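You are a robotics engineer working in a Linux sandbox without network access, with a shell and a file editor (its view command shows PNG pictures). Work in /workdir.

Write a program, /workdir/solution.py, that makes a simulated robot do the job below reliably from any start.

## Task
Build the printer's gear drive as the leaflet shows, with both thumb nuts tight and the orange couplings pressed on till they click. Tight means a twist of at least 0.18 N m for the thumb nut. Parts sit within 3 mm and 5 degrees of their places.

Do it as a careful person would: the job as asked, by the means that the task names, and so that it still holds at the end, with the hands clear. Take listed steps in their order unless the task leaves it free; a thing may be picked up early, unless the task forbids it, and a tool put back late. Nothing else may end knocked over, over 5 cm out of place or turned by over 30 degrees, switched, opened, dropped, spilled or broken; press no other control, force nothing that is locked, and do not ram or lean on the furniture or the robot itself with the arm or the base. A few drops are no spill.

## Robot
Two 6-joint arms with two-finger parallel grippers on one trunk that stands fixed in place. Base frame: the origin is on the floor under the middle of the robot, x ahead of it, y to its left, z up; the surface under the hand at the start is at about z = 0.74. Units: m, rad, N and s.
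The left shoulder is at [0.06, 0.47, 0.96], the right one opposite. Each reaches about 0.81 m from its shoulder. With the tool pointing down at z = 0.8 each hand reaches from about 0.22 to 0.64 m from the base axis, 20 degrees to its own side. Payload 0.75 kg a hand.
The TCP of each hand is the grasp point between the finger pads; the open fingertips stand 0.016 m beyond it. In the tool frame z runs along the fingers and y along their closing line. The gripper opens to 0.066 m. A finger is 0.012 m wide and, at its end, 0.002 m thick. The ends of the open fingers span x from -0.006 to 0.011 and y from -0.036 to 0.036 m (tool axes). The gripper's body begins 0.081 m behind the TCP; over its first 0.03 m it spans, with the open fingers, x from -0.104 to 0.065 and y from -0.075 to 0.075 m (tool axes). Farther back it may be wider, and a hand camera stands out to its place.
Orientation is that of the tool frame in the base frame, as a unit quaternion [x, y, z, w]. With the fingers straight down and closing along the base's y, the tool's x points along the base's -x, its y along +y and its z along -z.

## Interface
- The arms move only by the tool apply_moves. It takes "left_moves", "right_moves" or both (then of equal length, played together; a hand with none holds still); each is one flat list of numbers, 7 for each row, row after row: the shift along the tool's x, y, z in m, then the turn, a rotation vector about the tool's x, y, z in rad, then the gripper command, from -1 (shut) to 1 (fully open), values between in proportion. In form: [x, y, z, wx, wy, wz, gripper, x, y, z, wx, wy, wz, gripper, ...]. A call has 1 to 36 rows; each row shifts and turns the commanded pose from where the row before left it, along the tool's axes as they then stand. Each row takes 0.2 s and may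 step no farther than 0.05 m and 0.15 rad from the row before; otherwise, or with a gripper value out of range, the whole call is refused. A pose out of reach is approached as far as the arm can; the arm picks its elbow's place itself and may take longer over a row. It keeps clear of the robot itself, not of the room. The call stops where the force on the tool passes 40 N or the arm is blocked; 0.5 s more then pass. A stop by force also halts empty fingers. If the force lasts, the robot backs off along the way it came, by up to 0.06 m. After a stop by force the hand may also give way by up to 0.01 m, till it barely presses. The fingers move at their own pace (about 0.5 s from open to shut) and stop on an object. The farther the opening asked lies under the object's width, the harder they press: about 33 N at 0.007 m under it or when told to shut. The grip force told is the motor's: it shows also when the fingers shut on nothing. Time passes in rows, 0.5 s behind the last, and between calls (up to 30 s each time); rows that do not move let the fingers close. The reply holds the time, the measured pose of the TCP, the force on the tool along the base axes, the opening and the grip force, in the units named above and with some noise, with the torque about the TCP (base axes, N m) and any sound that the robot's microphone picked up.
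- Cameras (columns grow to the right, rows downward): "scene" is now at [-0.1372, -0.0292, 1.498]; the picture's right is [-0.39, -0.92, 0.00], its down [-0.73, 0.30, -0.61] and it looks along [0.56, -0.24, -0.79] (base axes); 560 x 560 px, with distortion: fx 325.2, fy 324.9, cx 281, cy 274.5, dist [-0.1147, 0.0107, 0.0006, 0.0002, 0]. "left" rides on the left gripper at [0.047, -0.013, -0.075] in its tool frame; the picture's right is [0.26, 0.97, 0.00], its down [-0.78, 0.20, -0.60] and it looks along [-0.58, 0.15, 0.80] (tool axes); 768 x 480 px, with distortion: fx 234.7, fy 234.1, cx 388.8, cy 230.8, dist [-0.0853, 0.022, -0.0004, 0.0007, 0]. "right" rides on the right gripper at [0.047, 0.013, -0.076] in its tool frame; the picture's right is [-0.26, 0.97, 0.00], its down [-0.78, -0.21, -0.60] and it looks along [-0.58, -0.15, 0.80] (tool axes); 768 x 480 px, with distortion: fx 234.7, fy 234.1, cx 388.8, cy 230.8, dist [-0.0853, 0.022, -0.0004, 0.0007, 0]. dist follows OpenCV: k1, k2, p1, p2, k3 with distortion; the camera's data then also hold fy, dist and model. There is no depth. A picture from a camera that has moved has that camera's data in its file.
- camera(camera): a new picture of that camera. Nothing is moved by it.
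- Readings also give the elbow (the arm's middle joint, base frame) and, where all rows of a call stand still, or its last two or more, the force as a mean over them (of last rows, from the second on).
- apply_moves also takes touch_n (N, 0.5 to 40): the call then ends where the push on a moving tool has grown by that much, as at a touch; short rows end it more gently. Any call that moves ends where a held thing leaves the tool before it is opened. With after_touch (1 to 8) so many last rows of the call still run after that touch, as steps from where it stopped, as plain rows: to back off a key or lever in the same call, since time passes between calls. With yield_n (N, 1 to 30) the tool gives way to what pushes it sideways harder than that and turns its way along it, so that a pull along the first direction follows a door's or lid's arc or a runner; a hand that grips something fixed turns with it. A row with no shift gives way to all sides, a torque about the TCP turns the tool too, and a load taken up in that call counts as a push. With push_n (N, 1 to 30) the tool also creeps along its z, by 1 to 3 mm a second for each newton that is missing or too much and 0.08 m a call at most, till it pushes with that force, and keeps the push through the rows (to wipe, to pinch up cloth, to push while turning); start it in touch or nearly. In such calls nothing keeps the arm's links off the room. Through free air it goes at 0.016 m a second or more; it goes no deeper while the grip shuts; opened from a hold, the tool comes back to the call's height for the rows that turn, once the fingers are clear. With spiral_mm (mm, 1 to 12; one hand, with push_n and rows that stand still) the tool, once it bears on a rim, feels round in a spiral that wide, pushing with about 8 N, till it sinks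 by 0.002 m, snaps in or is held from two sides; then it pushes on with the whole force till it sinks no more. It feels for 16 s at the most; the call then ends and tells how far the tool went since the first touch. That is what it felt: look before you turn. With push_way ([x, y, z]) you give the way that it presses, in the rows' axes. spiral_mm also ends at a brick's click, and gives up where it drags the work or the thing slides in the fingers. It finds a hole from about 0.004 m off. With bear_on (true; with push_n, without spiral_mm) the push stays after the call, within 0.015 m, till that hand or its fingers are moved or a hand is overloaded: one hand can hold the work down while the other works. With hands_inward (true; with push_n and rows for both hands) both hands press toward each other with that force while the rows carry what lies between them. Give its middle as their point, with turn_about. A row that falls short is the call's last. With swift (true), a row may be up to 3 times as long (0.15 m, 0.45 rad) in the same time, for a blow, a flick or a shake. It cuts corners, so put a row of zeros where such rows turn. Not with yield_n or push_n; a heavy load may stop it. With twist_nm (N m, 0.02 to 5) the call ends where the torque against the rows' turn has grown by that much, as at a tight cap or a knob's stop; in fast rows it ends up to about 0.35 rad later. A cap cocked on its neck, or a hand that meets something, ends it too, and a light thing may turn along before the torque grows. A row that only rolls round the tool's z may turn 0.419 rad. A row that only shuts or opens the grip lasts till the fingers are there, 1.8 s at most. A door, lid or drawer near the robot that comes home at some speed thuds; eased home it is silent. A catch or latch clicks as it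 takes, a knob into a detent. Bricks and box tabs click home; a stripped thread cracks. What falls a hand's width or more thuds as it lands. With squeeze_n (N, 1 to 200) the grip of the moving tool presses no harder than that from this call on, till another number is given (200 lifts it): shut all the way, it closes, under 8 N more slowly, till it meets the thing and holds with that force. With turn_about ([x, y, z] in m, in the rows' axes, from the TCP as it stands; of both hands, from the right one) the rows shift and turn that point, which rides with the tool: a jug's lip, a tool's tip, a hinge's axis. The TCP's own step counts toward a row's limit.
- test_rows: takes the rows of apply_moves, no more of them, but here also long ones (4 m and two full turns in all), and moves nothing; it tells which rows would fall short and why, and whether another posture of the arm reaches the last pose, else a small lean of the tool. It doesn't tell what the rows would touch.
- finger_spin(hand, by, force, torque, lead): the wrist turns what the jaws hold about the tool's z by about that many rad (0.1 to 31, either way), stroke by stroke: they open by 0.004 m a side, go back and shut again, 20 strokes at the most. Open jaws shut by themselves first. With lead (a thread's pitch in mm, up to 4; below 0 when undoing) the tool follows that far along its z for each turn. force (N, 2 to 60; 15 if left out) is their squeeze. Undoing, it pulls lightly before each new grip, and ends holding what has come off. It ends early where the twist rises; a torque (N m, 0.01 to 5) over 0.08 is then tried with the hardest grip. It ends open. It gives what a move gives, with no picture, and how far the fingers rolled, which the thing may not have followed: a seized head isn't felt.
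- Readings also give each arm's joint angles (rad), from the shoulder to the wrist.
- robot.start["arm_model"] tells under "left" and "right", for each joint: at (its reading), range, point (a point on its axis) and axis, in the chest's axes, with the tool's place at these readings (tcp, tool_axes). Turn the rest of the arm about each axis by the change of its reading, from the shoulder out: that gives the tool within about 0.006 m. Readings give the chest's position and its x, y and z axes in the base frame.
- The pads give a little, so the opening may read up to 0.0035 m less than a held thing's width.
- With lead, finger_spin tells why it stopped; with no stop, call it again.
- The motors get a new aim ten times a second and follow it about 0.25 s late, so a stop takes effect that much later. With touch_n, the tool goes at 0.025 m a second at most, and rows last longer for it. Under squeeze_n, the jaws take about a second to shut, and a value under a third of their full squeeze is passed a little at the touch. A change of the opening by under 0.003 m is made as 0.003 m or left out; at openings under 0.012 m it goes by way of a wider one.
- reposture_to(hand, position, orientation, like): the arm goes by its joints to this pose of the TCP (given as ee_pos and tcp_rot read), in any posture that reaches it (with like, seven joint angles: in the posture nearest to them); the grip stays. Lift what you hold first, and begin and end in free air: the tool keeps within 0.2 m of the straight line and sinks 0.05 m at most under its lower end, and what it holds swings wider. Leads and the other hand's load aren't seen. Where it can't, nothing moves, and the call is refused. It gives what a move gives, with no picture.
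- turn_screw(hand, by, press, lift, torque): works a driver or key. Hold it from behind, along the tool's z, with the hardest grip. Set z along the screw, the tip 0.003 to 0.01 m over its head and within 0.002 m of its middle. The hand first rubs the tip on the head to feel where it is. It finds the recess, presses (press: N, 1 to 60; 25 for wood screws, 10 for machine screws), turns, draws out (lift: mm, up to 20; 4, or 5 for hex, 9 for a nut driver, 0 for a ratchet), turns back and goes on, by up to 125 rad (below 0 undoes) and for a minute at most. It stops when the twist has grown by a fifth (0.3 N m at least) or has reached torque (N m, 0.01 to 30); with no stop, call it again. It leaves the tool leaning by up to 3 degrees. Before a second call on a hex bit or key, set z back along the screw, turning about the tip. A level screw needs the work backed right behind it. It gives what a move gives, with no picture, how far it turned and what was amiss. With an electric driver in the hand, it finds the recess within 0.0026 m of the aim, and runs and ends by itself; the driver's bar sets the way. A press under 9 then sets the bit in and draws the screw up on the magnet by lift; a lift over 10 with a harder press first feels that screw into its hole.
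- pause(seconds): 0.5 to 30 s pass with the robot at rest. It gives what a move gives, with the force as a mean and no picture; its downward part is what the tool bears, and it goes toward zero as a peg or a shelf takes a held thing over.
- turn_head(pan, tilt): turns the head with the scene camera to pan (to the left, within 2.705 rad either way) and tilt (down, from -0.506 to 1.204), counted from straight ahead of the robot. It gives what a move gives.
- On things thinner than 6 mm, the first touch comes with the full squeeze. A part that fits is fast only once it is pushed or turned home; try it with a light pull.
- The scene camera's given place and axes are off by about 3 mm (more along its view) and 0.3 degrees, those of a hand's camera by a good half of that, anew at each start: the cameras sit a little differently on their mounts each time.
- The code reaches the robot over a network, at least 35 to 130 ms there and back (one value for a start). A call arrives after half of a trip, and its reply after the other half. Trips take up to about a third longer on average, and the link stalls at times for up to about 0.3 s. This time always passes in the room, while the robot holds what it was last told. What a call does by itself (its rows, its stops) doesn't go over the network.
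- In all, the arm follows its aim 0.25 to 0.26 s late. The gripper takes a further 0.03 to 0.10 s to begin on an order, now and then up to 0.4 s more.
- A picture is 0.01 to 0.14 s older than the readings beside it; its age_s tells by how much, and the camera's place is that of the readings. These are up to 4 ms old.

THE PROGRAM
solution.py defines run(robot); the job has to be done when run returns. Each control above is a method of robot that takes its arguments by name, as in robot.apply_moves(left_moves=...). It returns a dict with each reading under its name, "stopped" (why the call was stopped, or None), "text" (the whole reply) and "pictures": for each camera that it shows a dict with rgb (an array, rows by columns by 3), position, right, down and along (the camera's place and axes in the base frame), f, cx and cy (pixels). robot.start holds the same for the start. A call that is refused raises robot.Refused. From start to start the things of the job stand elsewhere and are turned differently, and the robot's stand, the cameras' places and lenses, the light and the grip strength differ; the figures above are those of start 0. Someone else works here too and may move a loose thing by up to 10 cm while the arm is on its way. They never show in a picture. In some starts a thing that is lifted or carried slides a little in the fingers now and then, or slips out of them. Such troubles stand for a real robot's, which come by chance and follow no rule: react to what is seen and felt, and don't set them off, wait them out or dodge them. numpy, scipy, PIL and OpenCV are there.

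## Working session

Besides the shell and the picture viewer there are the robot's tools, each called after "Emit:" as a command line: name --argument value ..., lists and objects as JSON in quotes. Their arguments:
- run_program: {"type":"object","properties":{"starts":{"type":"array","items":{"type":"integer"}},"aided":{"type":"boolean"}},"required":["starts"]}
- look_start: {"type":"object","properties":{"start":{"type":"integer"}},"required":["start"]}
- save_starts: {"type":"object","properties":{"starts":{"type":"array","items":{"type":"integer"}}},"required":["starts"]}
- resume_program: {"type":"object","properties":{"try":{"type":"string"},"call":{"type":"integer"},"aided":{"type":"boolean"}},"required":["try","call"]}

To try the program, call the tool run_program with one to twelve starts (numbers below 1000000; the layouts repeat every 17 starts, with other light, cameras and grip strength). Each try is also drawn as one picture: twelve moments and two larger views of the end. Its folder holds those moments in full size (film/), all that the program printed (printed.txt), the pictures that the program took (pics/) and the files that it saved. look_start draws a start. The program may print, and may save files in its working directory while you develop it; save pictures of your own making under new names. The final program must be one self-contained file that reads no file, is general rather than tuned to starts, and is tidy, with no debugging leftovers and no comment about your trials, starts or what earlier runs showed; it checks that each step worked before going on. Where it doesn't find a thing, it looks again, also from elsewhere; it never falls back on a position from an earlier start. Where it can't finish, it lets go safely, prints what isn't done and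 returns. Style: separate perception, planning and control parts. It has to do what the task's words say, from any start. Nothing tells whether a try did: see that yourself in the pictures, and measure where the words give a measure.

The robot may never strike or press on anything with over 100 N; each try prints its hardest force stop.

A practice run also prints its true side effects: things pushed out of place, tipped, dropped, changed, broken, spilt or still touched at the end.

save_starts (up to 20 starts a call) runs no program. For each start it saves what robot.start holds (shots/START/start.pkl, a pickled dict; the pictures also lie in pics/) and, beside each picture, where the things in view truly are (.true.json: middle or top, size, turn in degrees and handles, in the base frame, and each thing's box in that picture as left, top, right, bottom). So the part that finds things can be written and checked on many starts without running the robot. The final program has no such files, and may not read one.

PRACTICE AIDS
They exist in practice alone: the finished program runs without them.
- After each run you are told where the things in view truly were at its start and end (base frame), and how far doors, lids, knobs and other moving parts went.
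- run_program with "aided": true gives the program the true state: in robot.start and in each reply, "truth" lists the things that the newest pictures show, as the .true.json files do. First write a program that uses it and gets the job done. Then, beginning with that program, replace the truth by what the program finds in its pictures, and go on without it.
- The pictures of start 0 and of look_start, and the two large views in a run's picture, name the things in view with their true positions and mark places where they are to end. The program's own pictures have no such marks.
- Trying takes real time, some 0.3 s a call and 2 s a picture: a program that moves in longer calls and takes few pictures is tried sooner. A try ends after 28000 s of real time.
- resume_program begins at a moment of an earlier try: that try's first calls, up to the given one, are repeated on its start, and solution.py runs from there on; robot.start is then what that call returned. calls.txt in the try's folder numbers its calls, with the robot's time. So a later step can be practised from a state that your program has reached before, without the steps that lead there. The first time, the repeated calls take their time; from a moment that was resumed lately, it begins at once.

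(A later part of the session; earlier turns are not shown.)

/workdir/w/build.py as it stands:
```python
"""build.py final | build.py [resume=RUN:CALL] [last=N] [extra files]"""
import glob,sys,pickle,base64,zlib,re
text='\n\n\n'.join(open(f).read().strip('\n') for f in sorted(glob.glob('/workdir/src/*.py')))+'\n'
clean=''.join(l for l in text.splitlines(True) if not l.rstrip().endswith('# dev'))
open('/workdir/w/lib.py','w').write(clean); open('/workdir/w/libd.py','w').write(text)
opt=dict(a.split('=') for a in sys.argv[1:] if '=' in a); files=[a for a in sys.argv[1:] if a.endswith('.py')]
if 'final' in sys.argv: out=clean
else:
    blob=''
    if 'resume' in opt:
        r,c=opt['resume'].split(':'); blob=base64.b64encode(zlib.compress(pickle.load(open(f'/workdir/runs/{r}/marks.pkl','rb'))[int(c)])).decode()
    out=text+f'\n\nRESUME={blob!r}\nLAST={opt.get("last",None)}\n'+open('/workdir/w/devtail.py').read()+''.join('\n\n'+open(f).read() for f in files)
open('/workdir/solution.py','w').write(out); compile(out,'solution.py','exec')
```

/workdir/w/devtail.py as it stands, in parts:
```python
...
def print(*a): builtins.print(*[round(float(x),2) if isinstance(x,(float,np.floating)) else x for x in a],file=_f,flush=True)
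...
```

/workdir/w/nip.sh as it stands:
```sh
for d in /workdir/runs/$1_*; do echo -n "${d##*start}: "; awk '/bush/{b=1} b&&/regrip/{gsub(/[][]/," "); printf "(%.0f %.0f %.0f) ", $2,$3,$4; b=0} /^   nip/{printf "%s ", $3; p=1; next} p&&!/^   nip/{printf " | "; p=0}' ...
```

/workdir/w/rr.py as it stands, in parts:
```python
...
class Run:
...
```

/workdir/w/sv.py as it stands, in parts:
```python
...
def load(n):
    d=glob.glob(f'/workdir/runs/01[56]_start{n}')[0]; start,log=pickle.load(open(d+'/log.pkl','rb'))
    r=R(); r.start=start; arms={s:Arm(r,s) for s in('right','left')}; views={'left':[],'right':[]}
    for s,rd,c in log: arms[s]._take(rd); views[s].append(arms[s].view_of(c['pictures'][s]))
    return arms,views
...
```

```bash
cd /workdir; sed -n 414,450p runs/035_start7016/out.txt | cut -c1-200 | grep -v "^   #"; echo; sed -n 272,345p runs/035_start7023/out.txt | cut -c1-200 | grep -v "^   #"; sh w/nip.sh 035
```

```text
MARK 577
cover 640.2
 take cover right [ 340. -116.] CoverGrip(turn=3.141592653589793, edge=0, lean=0.0, sway=0.0) 640.2
   cover 141 146 [  3.54  -0.78   0.     0.     0.02 -19.65]
   cover 129 142 [-0.17 -0.16  0.    0.    0.03 -0.44]
   at [ 0.29 -0.08  0.49  0.19 -0.31 -5.46] [-5.6 -4.5  4.7]
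   shut 55.7
   cover 135 141 [ 0.32 -0.29  0.89 -0.83  2.7  -1.46]
cover: the right arm stopped in row 4 (right hand): the held thing left the tool; the commanded pose is now the measured one
TROUBLE 652.4
   plate 290 295 [-2.08  1.01 -0.07 -3.45 -1.03 32.03]
   plate 240 242 [-0.6   0.24  0.08 -4.81 -1.63 -0.84]
layout [ 477.37 -241.38] -91.21 cover (array([ 336., -124.]), np.float64(-84.0)) 4 parts, least weight 0.38 mat [ 0.24 -0.78  0.69  0.42]
cover 704.1
 take cover right [ 336. -124.] CoverGrip(turn=3.141592653589793, edge=0, lean=0.0, sway=0.0) 704.1
   cover 154 157 [-0.64 -1.92  0.   -0.    0.02 13.46]

outer yellow gear 417.0
 pick left yellow gear [485.03 145.98] -37.52 0.0 90.1 359.6
   locate 1 30 62 24 24 1.0 0.52 [ 0.43 -1.  ] [ 0.4  -0.21] [ 0.07 -0.34 -0.24]
   at [-0.32 -0.29 -0.42  1.    0.44 -0.42] [-7.7  5.5  3.2]
   shut 11.8
   bare 98 98 0
   put [273.02  47.54] [ 0.05  0.44 -0.97] [-0.4 -1.5  3.6] 11.8
 pick right yellow gear [269.91  49.55] 57.48 0.0 14.57 419.9
   locate 1 31 62 24 24 0.99 0.29 [-0.39  2.44] [0.54 0.45] [ 0.37 -0.56 -0.43]
   at [0.45 0.26 0.63 0.33 1.62 1.62] [-3.5 -7.5 -1.6]
   shut 11.3
   held [ 4.93 -1.74 30.59] 17 45 [ 3.18 -1.74 30.42] 18 19 [ 2.14 -1.13 30.42]
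   hold 18 19 [0.04 0.02 0.  ] 11.3
   plate 211 211 [-0.06 -0.13  0.07  2.15  1.03 -1.27]
      lo [-0.46  0.4   5.15] 0.0 [-6.6 -5.1  0.7]
      lo [-0.85  0.38  2.42] 0.0 [0.5 0.7 3.4]
      lo [-0.43 -0.09  1.16] 1.24 [-2.2 -1.   3.6]
      lo [ 0.74  0.31 -0.93] 1.64 [0.9 0.9 5. ]
      lo [ 0.03  0.   -2.53] 2.55 [1.1 0.7 4.1]
      lo [ 0.12 -0.2  -4.71] 2.87 [-0.1  1.4  5.5]
      lo [ 0.25 -0.37 -4.79] 5.28 [-2.5 -0.9  9. ]
      lo [ 1.28 -1.39 -4.67] 7.9 [-0.9 -0.8 11.6]
   engage [ 1.28 -1.39 -4.67] [-0.9 -0.8 11.6]
   down -13.0 [ 1.7  -1.8  -4.77] [-3.6 -2.2 19.2]
   mesh 0.12 [ 1.93 -1.63 -5.08] [-7.8 -4.7 14.8] -0.06
   mesh -0.12 [ 1.45 -2.29 -5.2 ] [ 2.6  1.  18.1] 0.08
   mesh 0.25 [ 1.14 -0.59 -5.09] [ 8.4  6.4 14.3] -0.06
   mesh -0.25 [-0.78  1.08 -5.56] [-4.6 -3.  19.1] 0.08
   mesh 0.12 [-0.07  0.41 -5.94] [ 3.1  1.3 21.8] -0.1
   mesh -0.12 [ 0.21 -0.11 -5.92] [-0.6 -0.7 23.6] 0.04
outer yellow gear: the outer yellow gear does not go down its pin
TROUBLE 476.1
   put [271.32  57.4 ] [-0.92 -2.11 -2.56] [ 5.6 13.6 -2.5] 11.1
   plate 305 307 [-0.06 -1.61 -0.15  1.24 -0.65 24.25]
   plate 235 238 [ 0.11 -0.22  0.3   6.75 -0.01 -1.69]
layout [ 477.79 -276.32] 79.29 cover (array([ 368., -172.]), np.float64(-96.0)) 7 parts, least weight 0.3 mat [ 0.24 -0.78  0.73  0.42]
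outer yellow gear 546.4
 pick right yellow gear [269.37  53.63] 57.69 0.0 13.95 546.4
   locate 1 28 66 24 24 0.99 0.32 [0.02 0.61] [ 0.57 -0.27] [ 0.65 -0.12 -0.1 ]
   at [-0.04 -0.21  0.52 -0.32  4.13 -3.86] [ -6.8 -18.1   3.2]
   shut 11.1
   held [ 4.66 -0.25 26.77] 16 42 [ 3.25 -1.12 26.63] 18 18 [ 3.17 -0.35 26.63]
   hold 18 20 [ 1.93  0.46 -0.01] 11.1
outer yellow gear: the yellow gear has slid in the fingers
TROUBLE 562.9
   put [272.07  57.94] [ 0.27 -0.09 -3.73] [ -6.2 -16.6   5.4] 11.1
7013: (-0 1 4) .2 .23 .22 .24 .27 .32 .28 .31 .29 .31 .42  | (0 -1 -1) .28 .18 .2 .28 .3 .27 .34 .3 .31 .24 .3 .25 .3 .38 .36  | 
7014: (-1 1 0) .15 .18 .24 .25 .27 .26 .31 .34 .39  | (1 -0 0) .2 .17 .33 .26 .34 .32  | 
7015: (-1 1 2) .24 .25 .29 .26 .24 .26 .19 .13 .11  | (-8 -4 -0) .24 .36 .38 .41  | (1 -0 3) .17 .34 .21 .27 .12 .15  | (-3 0 2) .29 .25 .39 .25 .32 .34  | 
7016: (-3 1 -0) .12 .2 .15 .18 .22 .33 .31 .31 .23 .15 .21 .27 .34 .37 .38  | (1 3 2) .14 .17 .18 .21 .15 .28 .26 .22 .23 .28 .31 .32 .51  | 
7017: (-0 1 1) .23 .26 .28 .23 .23 .28 .24 .31 .27 .26 .21 .22 .18 .19 .19 .3  | (-5 -2 1) .28 .28 .34 .44  | (3 2 2) .13 .13 .13 .26 .21 .23 .23 .27 .37 .38  | 
7018: (-1 -0 0) .25 .23 .29 .27 .17 .16 .08 .12  | (-4 -3 0) .26 .4 .42 .42  | (3 -1 3) .3 .39 .38 .44  | 
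7019: (-3 -0 1) .17 .2 .15 .22 .21 .28 .21 .18 .24 .26 .37 .33 .37  | (-3 1 1) .15 .2 .37 .27 .27 .2 .21 .31 .17 .33 .33 .4 .39  | 
7020: (-5 -4 -5) .17 .26 .17 .19 .13 .14  | (-8 -3 -3) .26 .37 .37 .4  | (-1 3 2) .14 .13 .16 .18 .25 .24 .21 .24 .24 .16 .22 .26 .34 .28 .37  | 
7021: (-2 -1 -1) .26 .23 .21 .36 .35 .39  | (6 3 0) .19 .37 .22 .3 .33 .35 .37  | 
7022: (-1 0 1) .13 .22 .2 .28 .29 .3 .33 .42  | (1 2 1) .35 .29 .44 .33  | 
7023: (-4 -2 1) .22 .2 .16 .17 .19 .29 .2 .19 .16 .17 .16 .25 .29 .29 .34 .36  | (2 1 0) .13 .2 .1 .15 .18 .31 .32 .31 .24 .4  | 
7024: (-3 -1 -1) .17 .16 .18 .23 .24 .26 .27 .18 .17 .24 .29 .3 .35 .37  | (1 2 2) .1 .32 .26 .26 .41  | 
```

View /workdir/runs/035_start7014/film.png

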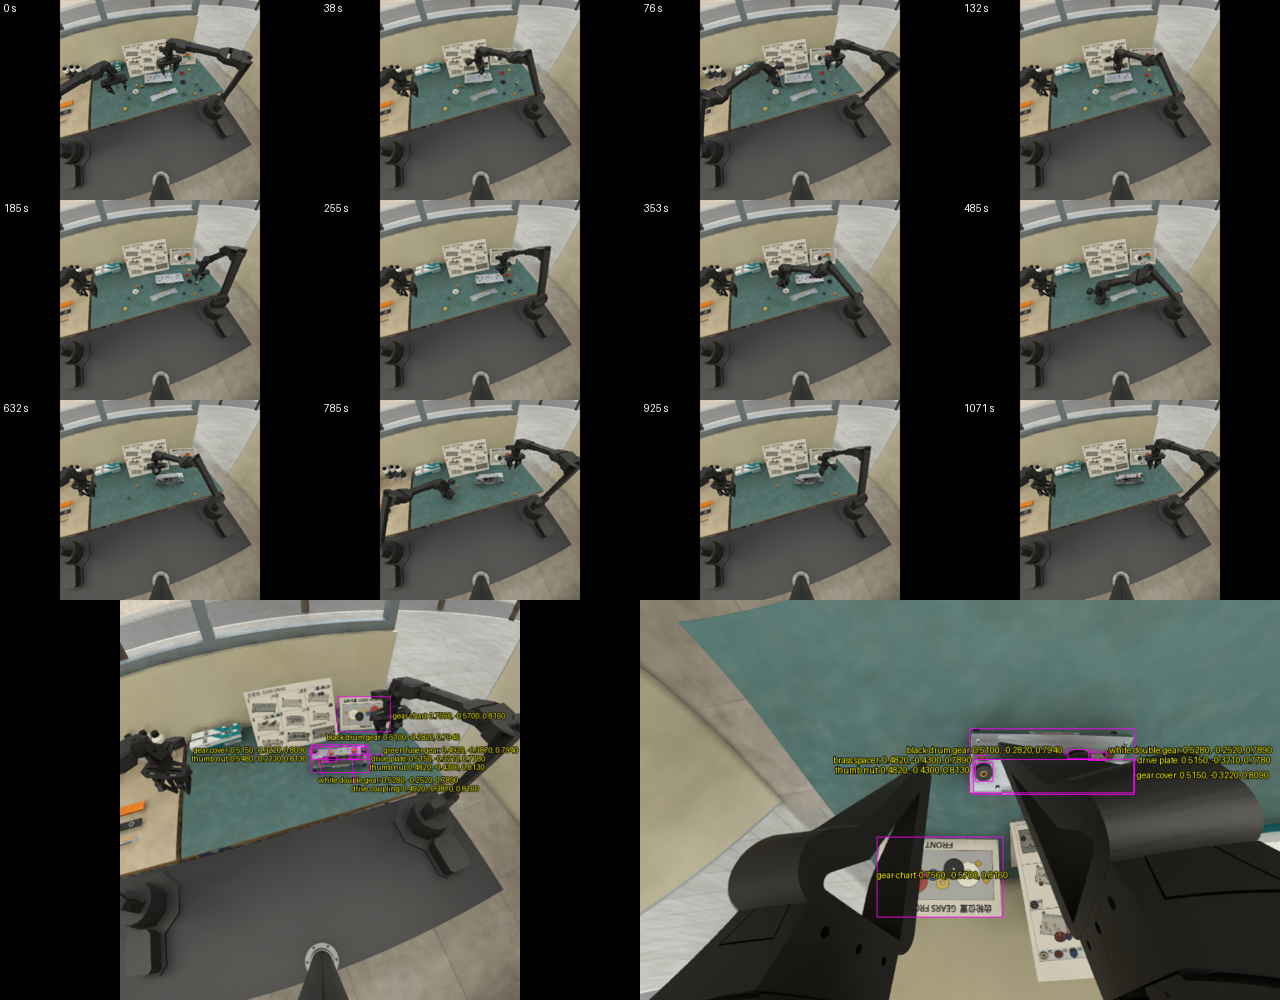

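```bash
cd /workdir; ls runs/035_start7014/pics | tail -4; sed -n 272,372p runs/035_start7023/out.txt | cut -c1-200 | grep -A1 "^   #" | grep -B1 "held\|hold\|locate" | tr '\n' ' ' | cut -c1-1500; echo; sed -n 362,392p runs/035_start7023/out.txt | cut -c1-160; cat w/t7.py
```

```text
881_right.json
881_right.png
908_right.json
908_right.png
   # 366    locate 1 30 62 24 24 1.0 0.52 [ 0.43 -1.  ] [ 0.4  -0.21] [ 0.07 -0.34 -0.24] --    # 386    locate 1 31 62 24 24 0.99 0.29 [-0.39  2.44] [0.54 0.45] [ 0.37 -0.56 -0.43] --    # 393    held [ 4.93 -1.74 30.59] 17 45 [ 3.18 -1.74 30.42] 18 19 [ 2.14 -1.13 30.42]    # 397    hold 18 19 [0.04 0.02 0.  ] 11.3 --    # 463    locate 1 28 66 24 24 0.99 0.32 [0.02 0.61] [ 0.57 -0.27] [ 0.65 -0.12 -0.1 ] --    # 469    held [ 4.66 -0.25 26.77] 16 42 [ 3.25 -1.12 26.63] 18 18 [ 3.17 -0.35 26.63]    # 473    hold 18 20 [ 1.93  0.46 -0.01] 11.1 --    # 523    locate 1 26 61 24 24 1.0 0.35 [-0.7   1.53] [0.51 0.22] [ 0.35 -0.34 -0.27] --    # 529    held [ 3.66 -0.15 26.3 ] 15 42 [ 2.97 -0.98 26.51] 18 18 [ 2.89 -0.49 26.51]    # 533    hold 18 18 [ 0.03 -0.04  0.  ] 11.1 

 pick right yellow gear [271.37  53.93] 57.51 0.0 16.02 632.0
   # 523
   locate 1 26 61 24 24 1.0 0.35 [-0.7   1.53] [0.51 0.22] [ 0.35 -0.34 -0.27]
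   at [ 0.25 -0.21  0.9   0.08  0.74 -0.35] [ 6.9 15.5 -2.2]
   shut 11.1
   # 529
   held [ 3.66 -0.15 26.3 ] 15 42 [ 2.97 -0.98 26.51] 18 18 [ 2.89 -0.49 26.51]
   # 533
   hold 18 18 [ 0.03 -0.04  0.  ] 11.1
   plate 211 212 [-0.   -0.4   0.26  2.37  1.99  1.35]
      lo [-0.02 -0.87  5.74] 0.0 [1.3 0.2 3.6]
      lo [-0.48  0.26  1.92] 0.0 [-2.1 -2.5  4. ]
      lo [-0.26 -0.08  0.23] 0.81 [1.3 1.2 4.2]
      lo [ 0.13 -0.42 -2.75] 0.33 [0.4 1.2 4.3]
      lo [ 0.02 -0.49 -5.26] 0.32 [0.1 0.5 4.2]
      lo [-0.41 -0.28 -7.23] 0.85 [0.8 1.8 5. ]
   engage [-0.41 -0.28 -7.23] [0.8 1.8 5. ]
   down -13.0 [ -0.43  -0.48 -12.24] [2.2 0.3 3. ]
   down -18.0 [ -0.36  -0.31 -18.07] [-0.1 -1.4  4.4]
   down -23.0 [ -0.17  -0.37 -22.54] [1.5 0.2 4.4]
   # 547
   plate 233 235 [ 0.25  0.35  0.23  2.88  1.37 -0.25]
   seat [ 0.39 -0.61  0.29] 0.37 6.58
MARK 547
green gear 660.9
 pick right green gear [348.57  20.09] 59.03 0.0 24.5 660.9
   # 549
   locate 1 31 75 24 24 0.95 0.55 [-0.18  0.73] [ 0.22 -0.58] [0.82 0.2  0.14]
   at [-0.95 -1.41 -0.88 -6.38  5.07 -1.57] [-4.  -6.5  3.6]
   shut 11.5
   # 558
from rr import *
ims=[]
for a in sys.argv[2:]:
    n,cs=a.split(':'); r=Run(n)
    for c in cs.split(','):
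        im=cv2.imread(r.files[int(c)]); cv2.putText(im,f'{r.n}:{c}',(4,18),0,.6,(0,0,255),2); ims.append(im)
k=2; ims+=[ims[0]*0]*(-len(ims)%k)
cv2.imwrite(sys.argv[1],np.vstack([np.hstack(ims[i:i+k]) for i in range(0,len(ims),k)]))
```

```bash
cd /workdir; python3 - <<'E'
import cv2,numpy as np,glob
def get(run,c):
    f=glob.glob(f'runs/{run}/pics/{c:03d}_right.png') or glob.glob(f'runs/{run}/pics/*{c}_right.png'); return cv2.imread(f[0])
import os
print(sorted(os.listdir('runs/035_start7023/pics'))[150:175])
E
cd w; python3 - <<'E'
from rr import *
r=Run('035_start7023'); ims=[]
for c in (393,397,469,473,529,533):
    im=cv2.imread(r.files[c])[150:330,290:470]; im=cv2.resize(im,None,fx=2.2,fy=2.2,interpolation=cv2.INTER_CUBIC); cv2.putText(im,str(c),(4,18),0,.6,(0,0,255),2); ims.append(im)
r=Run('035_start7014'); last=max(r.files); im=cv2.imread(r.files[last]); 
top=np.vstack([np.hstack(ims[0::2]),np.hstack(ims[1::2])]); im=cv2.resize(im[60:400],(top.shape[1],int(340*top.shape[1]/768)))
cv2.imwrite('a.png',np.vstack([top,im]))
E
```

```text
['479_left.json', '479_left.png', '481_left.json', '481_left.png', '483_left.json', '483_left.png', '486_right.json', '486_right.png', '488_right.json', '488_right.png', '490_right.json', '490_right.png', '492_right.json', '492_right.png', '495_right.json', '495_right.png', '497_right.json', '497_right.png', '499_right.json', '499_right.png', '501_right.json', '501_right.png', '503_right.json', '503_right.png', '505_right.json']
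```

View /workdir/w/a.png

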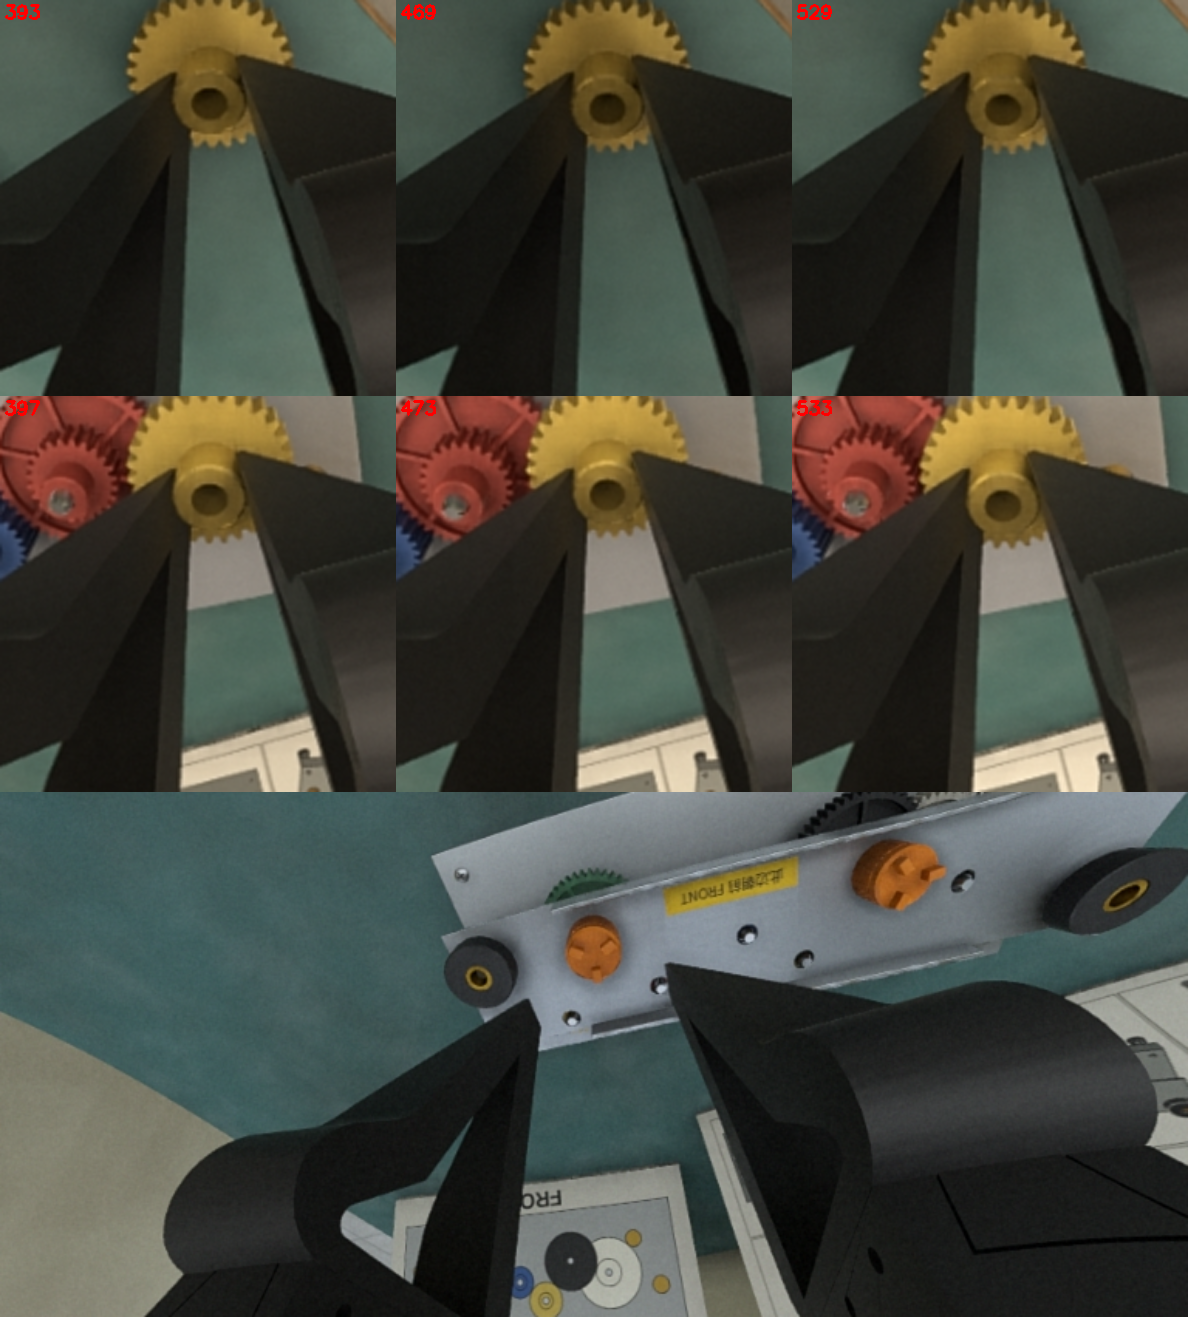

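```bash
cd /workdir; python3 - <<'E'
import json,numpy as np
for c in (386,393,397,463,469,473,523,529,533):
    j=json.load(open(f'runs/035_start7023/pics/{c}_right.json')); print(c,np.round(np.array(j['position'])*1000,1),np.round(j['along'],3))
E
sed -n 384,398p runs/035_start7023/calls.txt; python3 - <<'E'
import glob,re,numpy as np
rows=[]
for d in sorted(glob.glob('/workdir/runs/02[67]_*')+glob.glob('/workdir/runs/03[045]_*')):
    try: L=open(d+'/out.txt').read().split('\n')
    except: continue
    for i,l in enumerate(L):
        if l.startswith(' pick'): what=l
        if l.startswith('   at '): at=[float(x) for x in re.findall(r'-?\d+\.?\d*(?:e-?\d+)?',l)]
        if l.startswith('   held '):
            n=[float(x) for x in re.findall(r'-?\d+\.?\d*(?:e-?\d+)?',l)]
            k=what.split()[2]; tip={'brass':6,'blue':20.5,'red':20.5,'white':20.5,'yellow':11.5,'green':11.5,'black':11.5,'thumb':4,'orange':4}[k]
            rows.append((round(n[2]-15.6-tip+at[2],2),what.strip()[:60],d[-14:],at[6:]))
v=np.array([r[0] for r in rows]); print(len(v),np.percentile(v,[0,1,5,25,50,75,95,99,100]))
for r in sorted(rows,reverse=True)[:12]: print(r)
for r in sorted(rows)[:5]: print(r)
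E
```

```text
384 443.7 s apply_moves
385 449.2 s apply_moves
386 449.3 s camera
387 450.2 s apply_moves
388 451.0 s apply_moves
389 451.8 s apply_moves
390 452.7 s apply_moves
391 453.5 s apply_moves
392 454.5 s apply_moves
393 454.6 s camera
394 455.4 s apply_moves
395 459.1 s apply_moves
396 460.3 s apply_moves
397 460.4 s camera
398 461.2 s apply_moves
861 [-2.45  -1.72  -1.02  -0.29   0.02   0.42   1.31   2.514  4.12 ]
(4.12, 'pick right yellow gear [269.91  49.55] 57.48 0.0 14.57 419.9', '/035_start7023', [-3.5, -7.5, -1.6])
(3.51, 'pick right orange coupling [363.37  35.35] 59.62 0.0 107.29 ', 's/030_start506', [1.5, 3.8, -7.8])
(3.31, 'pick right white gear [319.93  29.35] 62.74 0.0 36.25 309.9', '/035_start7020', [-6.1, -11.4, -0.4])
(3.28, 'pick right green gear [430.43 -40.94] 49.42 0.0 29.5 415.9', 's/027_start407', [4.3, 3.8, -6.3])
(2.99, 'pick right white gear [420.5  -38.45] 50.18 0.0 45.5 543.0', 's/027_start412', [-0.5, 0.6, -7.0])
(2.91, 'pick right orange coupling [352.77  21.16] 60.07 0.0 79.86 1', 's/030_start501', [1.5, 1.2, -6.4])
(2.57, 'pick right brass spacer [260.98  49.51] 7.76 0.0 15.0 206.4', '/035_start7024', [1.3, 0.0, -7.9])
(2.52, 'pick right yellow gear [429.04 -39.84] 49.6 0.0 29.5 362.4', 's/027_start407', [0.7, -0.2, -6.6])
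(2.52, 'pick right yellow gear [359.78  10.11] 58.22 0.0 33.4 397.2', 's/027_start408', [2.7, 4.2, -6.7])
(2.51, 'pick right yellow gear [ 579.78 -419.35] 5.44 0.0 37.95 373.', 's/034_start606', [-0.9, 0.1, -6.5])
(2.5, 'pick right brass spacer [ 590.53 -409.74] -3.56 0.0 21.0 302', 's/027_start412', [2.4, 0.6, -6.8])
(2.42, 'pick right yellow gear [361.01 -19.92] 56.05 0.0 24.5 374.5', 's/034_start601', [6.8, 9.5, -6.9])
(-2.45, 'pick right brass spacer [327.65  44.34] 62.87 0.0 14.32 201.', 's/026_start315', [1.0, 2.4, 4.5])
(-2.4, 'pick right thumb nut [439.86 -59.9 ] 46.77 0.0 25.0 946.1', '/035_start7023', [1.1, 1.6, 4.0])
(-1.98, 'pick right green gear [419.56 -41.14] 50.22 0.0 28.95 527.0', '/035_start7020', [2.2, 2.6, 3.8])
(-1.94, 'pick right yellow gear [299.8   40.16] 64.7 0.0 29.18 539.3', 's/027_start401', [10.3, 20.6, -6.1])
(-1.91, 'pick right thumb nut [369.69   0.46] 56.42 0.0 83.45 779.2', '/035_start7014', [11.3, 16.7, -5.7])Traceback (most recent call last):
  File "<stdin>", line 3, in <module>
FileNotFoundError: [Errno 2] No such file or directory: 'runs/035_start7023/pics/386_right.json'
```

```bash
cd /workdir; python3 - <<'E'
import glob,re,numpy as np
rows=[]
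N=lambda l:[float(x) for x in re.findall(r'-?\d+\.?\d*(?:e-?\d+)?',l)]
for d in sorted(glob.glob('/workdir/runs/02[67]_*')+glob.glob('/workdir/runs/03[045]_*')):
    try: L=open(d+'/out.txt').read().split('\n')
    except: continue
    for i,l in enumerate(L):
        if l.startswith(' pick'): what=l
        if l.startswith('   at '): at=N(l)
        if l.startswith('   held '):
            n=N(l); k=what.split()[2]; tip={'brass':6,'blue':20.5,'red':20.5,'white':20.5,'yellow':11.5,'green':11.5,'black':11.5,'thumb':4,'orange':4}[k]
            drift=n[2]-15.6-tip+at[2]
        if l.startswith('   feel'): rows.append((drift,N(l)[2],k=='thumb',at[8]))
a=np.array(rows)
for t in (0,1):
    b=a[a[:,2]==t]; p=np.polyfit(b[:,0],b[:,1],1); print(len(b),p,b[:,1].std(),(b[:,1]-np.polyval(p,b[:,0])).std())
    print(np.round(b[np.argsort(-abs(b[:,0]))][:10],1).tolist())
E
```

```text
118 [-0.18792054 -0.81159483] 0.7279811762216557 0.7165117697623596
[[3.5, -3.2, 0.0, -7.8], [2.9, -1.5, 0.0, -6.4], [-1.9, -0.9, 0.0, -5.9], [-1.7, -1.4, 0.0, 3.8], [-1.3, -1.2, 0.0, 3.6], [1.3, -1.6, 0.0, -7.4], [-1.3, -1.3, 0.0, 4.4], [1.2, -0.5, 0.0, -7.3], [-1.2, -0.4, 0.0, 2.6], [-1.1, -0.4, 0.0, 3.4]]
118 [-0.33688582 -0.69913869] 0.7336308325760146 0.6959960535981013
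[[-2.4, -1.5, 1.0, 4.0], [2.2, -1.9, 1.0, -6.7], [2.2, -2.2, 1.0, -7.7], [2.1, -1.8, 1.0, 1.2], [-1.9, -0.3, 1.0, -5.7], [1.9, -0.4, 1.0, -5.4], [1.3, -1.5, 1.0, -6.5], [1.3, -1.4, 1.0, -6.2], [1.2, 0.3, 1.0, -8.3], [1.2, -2.4, 1.0, -8.5]]
```

```bash
cd /workdir; ls -d runs/03[123]_*; cat w/x_drop.py; for d in runs/031_* runs/032_*; do echo $d; grep -h -i "drop\|landed" $d/out.txt | cut -c1-170 | head -14; done | head -120
```

```text
runs/031_start312
runs/031_start506
runs/031_start509
runs/031_start510
runs/032_start502
runs/032_start503
runs/032_start505
runs/032_start506
runs/032_start508
runs/032_start510
runs/033_start502
runs/033_start504
runs/033_start506
runs/033_start508
runs/033_start509
runs/033_start510
def run(robot):
    import random
    a=Assembly(robot); dev_resume(a,robot,[])
    rnd=random.Random(int(abs(robot.start['right_ee_pos'][0])*1e5))
    a.attempt("plate",a.place_plate)
    arm=a.arms['right']; real=arm.robot
    class Dropper:
        start=robot.start; Refused=robot.Refused; armed=False
        def __getattr__(s,n):
            f=getattr(real,n)
            def call(**k):
                if s.armed and n=='apply_moves':
                    rows=np.array(k['right_moves']).reshape(-1,7); i=rnd.randrange(max(len(rows)-2,1)); rows[i:,6]=0.3
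                    k['right_moves']=[float(x) for x in rows[:i+3].ravel()]; s.armed=False; print('DROP at',i,'of',len(rows))
                    r=f(**k); print('  ',r['stopped'],r['right_ee_pos']); return r
                return f(**k)
            return call
    d=arm.robot=Dropper()
    for seat in ALL_SEATS:
        try:
            a.just_mapped=True; a.fetch(seat.kind); d.armed=True; print('KIND',seat.name)
            a.hold.arm.travel(raised(a.hold.tool_at(a.layout.plate@make_pose(np.r_[seat.place,seat.pin_top]*MM),a.stance_at(seat).heading),24*MM))
        except Trouble as t: print(t)
        d.armed=False; a.hold=None
        for m in a.arms.values(): m._lose_aim()
        a.free_hands()
    print('SURVEY')
    try: a.survey(0); dev_layout(a)
    except Trouble as t: print(t)
    dev_mark(a,[])
runs/031_start312
DROP at 5 of 9
DROP at 4 of 10
DROP at 1 of 9
DROP at 10 of 14
DROP at 1 of 20
DROP at 6 of 13
DROP at 5 of 13
DROP at 5 of 13
DROP at 9 of 13
runs/031_start506
DROP at 4 of 9
DROP at 6 of 12
DROP at 2 of 7
DROP at 1 of 11
DROP at 7 of 19
DROP at 0 of 13
DROP at 2 of 10
DROP at 7 of 16
DROP at 1 of 11
DROP at 14 of 17
DROP at 8 of 16
DROP at 7 of 17
runs/031_start509
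DROP at 2 of 12
DROP at 3 of 13
DROP at 14 of 19
DROP at 2 of 12
DROP at 2 of 11
DROP at 3 of 20
DROP at 3 of 14
DROP at 10 of 17
DROP at 13 of 16
DROP at 5 of 16
DROP at 2 of 11
DROP at 7 of 19
runs/031_start510
DROP at 3 of 8
DROP at 12 of 17
DROP at 15 of 19
DROP at 2 of 9
DROP at 10 of 13
DROP at 21 of 24
DROP at 10 of 18
DROP at 7 of 15
DROP at 3 of 19
DROP at 24 of 34
DROP at 13 of 20
DROP at 10 of 13
DROP at 4 of 15
runs/032_start502
runs/032_start503
runs/032_start505
runs/032_start506
runs/032_start508
runs/032_start510
```

```bash
cd /workdir; python3 w/build.py final; wc -l solution.py; awk 'length>120{print FILENAME":"NR": "length}' solution.py; grep -n "print(\|dev\|open(\|pickle\|time\." solution.py; python3 - <<'E'
import ast,re,collections
src=open('/workdir/solution.py').read(); t=ast.parse(src)
defs=[]
for n in ast.walk(t):
    if isinstance(n,(ast.FunctionDef,ast.ClassDef)): defs.append(n.name)
    if isinstance(n,(ast.Import,ast.ImportFrom)): defs+=[a.asname or a.name for a in n.names]
def tops(body):
    for n in body:
        if isinstance(n,ast.Assign):
            for x in ast.walk(n.targets[0]):
                if isinstance(x,ast.Name): defs.append(x.id)
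        if isinstance(n,ast.AnnAssign): defs.append(n.target.id)
        if isinstance(n,ast.ClassDef): tops(n.body)
tops(t.body)
for d in defs:
    if len(re.findall(r'\b'+d+r'\b',src))<2: print('unused',d)
# unused locals / args
for f in ast.walk(t):
    if isinstance(f,ast.FunctionDef):
        st=set(); ld=set()
        for n in ast.walk(f):
            if isinstance(n,ast.Name): (st if isinstance(n.ctx,ast.Store) else ld).add(n.id)
        st|={a.arg for a in f.args.args}
        u=[x for x in st-ld if x not in('_','self')]
        if u: print(f.name,f.lineno,u)
attrs=collections.Counter((n.attr,type(n.ctx).__name__) for n in ast.walk(t) if isinstance(n,ast.Attribute))
print([a for (a,c) in attrs if c=='Store' and (a,'Load') not in attrs])
# default args never passed
E
```

```text
2385 solution.py
solution.py:1047: 122
solution.py:2304: 121
1391:def way_into_the_open(layout, rim, hand):
1393:    def in_the_open(shift):
1402:    if in_the_open(np.zeros(3)):
1405:    return min([shift for shift in shifts if in_the_open(shift)][:60], key=cost, default=np.zeros(3))
1854:        shift = way_into_the_open(self.layout, transform(arm.pose @ hold.pose, rim),
2357:                print(f"{name}: {trouble}")
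2366:                print(f"clearing the hands: {trouble}")
2384:        print(f"Stopped: {trouble}. Not done: {'; '.join(step[0] for step in steps)}.")
unused turn_between
locate_fingers 528 ['pixels']
[]
```

```bash
cd /workdir; grep -n "turn_between" src/* w/devtail.py; grep -n "settle(\|set_opening(.*=\|tries\|twist_nm\|locate_fingers" solution.py; sed -n '1047p;2304p' solution.py; grep -n "\.move(.*=\|\.travel(.*=" solution.py | grep -o "[a-z_]*=" | sort | uniq -c; python3 - <<'E'
import ast
src=open('/workdir/solution.py').read(); t=ast.parse(src)
calls={}
for n in ast.walk(t):
    if isinstance(n,ast.Call):
        name=n.func.attr if isinstance(n.func,ast.Attribute) else getattr(n.func,'id',None)
        calls.setdefault(name,[]).append(n)
for f in ast.walk(t):
    if isinstance(f,ast.FunctionDef) and f.name in calls:
        args=[a.arg for a in f.args.args if a.arg!='self']; nd=len(f.args.defaults)
        for i in range(len(args)-nd,len(args)):
            used=[len(c.args)>i or any(k.arg in (args[i],None) for k in c.keywords) or any(isinstance(a,ast.Starred) for a in c.args) for c in calls[f.name]]
            if not any(used): print('never given',f.name,args[i])
            if all(used): print('always given',f.name,args[i])
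E
```

```text
src/20_geometry.py:76:def turn_between(source, target):
528:def locate_fingers(views, mount, opening):
1647:    def settle(self, pose, tolerance=0.7 * MM, height_tolerance=1.0 * MM, tries=4):
1649:        for _ in range(tries):
1748:            calibration.finger_mount, _ = locate_fingers(wide, calibration.told_mount, arm.opening)
1817:            arm.settle(shifted(goal, way * height))
1859:            arm.settle(raised(hold.refuge, 5 * MM), 2 * MM, 3 * MM)
1979:                arm.set_opening(max(arm.opening + RELEASE_PLAY, 0.02) if arm.grip == -1 else arm.opening)
2241:            resisted = arm.roll(self.STROKE_END - begin, pace, THREAD_PITCH, twist_nm=0.1)
        return [sheet_solid(part.pose, np.full(2, part.kind.radius + 6 * MM), 0, part.kind.height) for part in self.parts]
        """Presses a coupling onto its shaft till it clicks. One that is too stiff for the grip is pressed from above."""
      1 height=
      4 opening=
     12 rest=
      8 step=
always given level_pose yaw
always given find_steps mask
never given fit_cover mask
never given reaches spare
always given best_stance without
always given choose_spot lane
never given plan_transfer without
always given posts without
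never given settle tries
```

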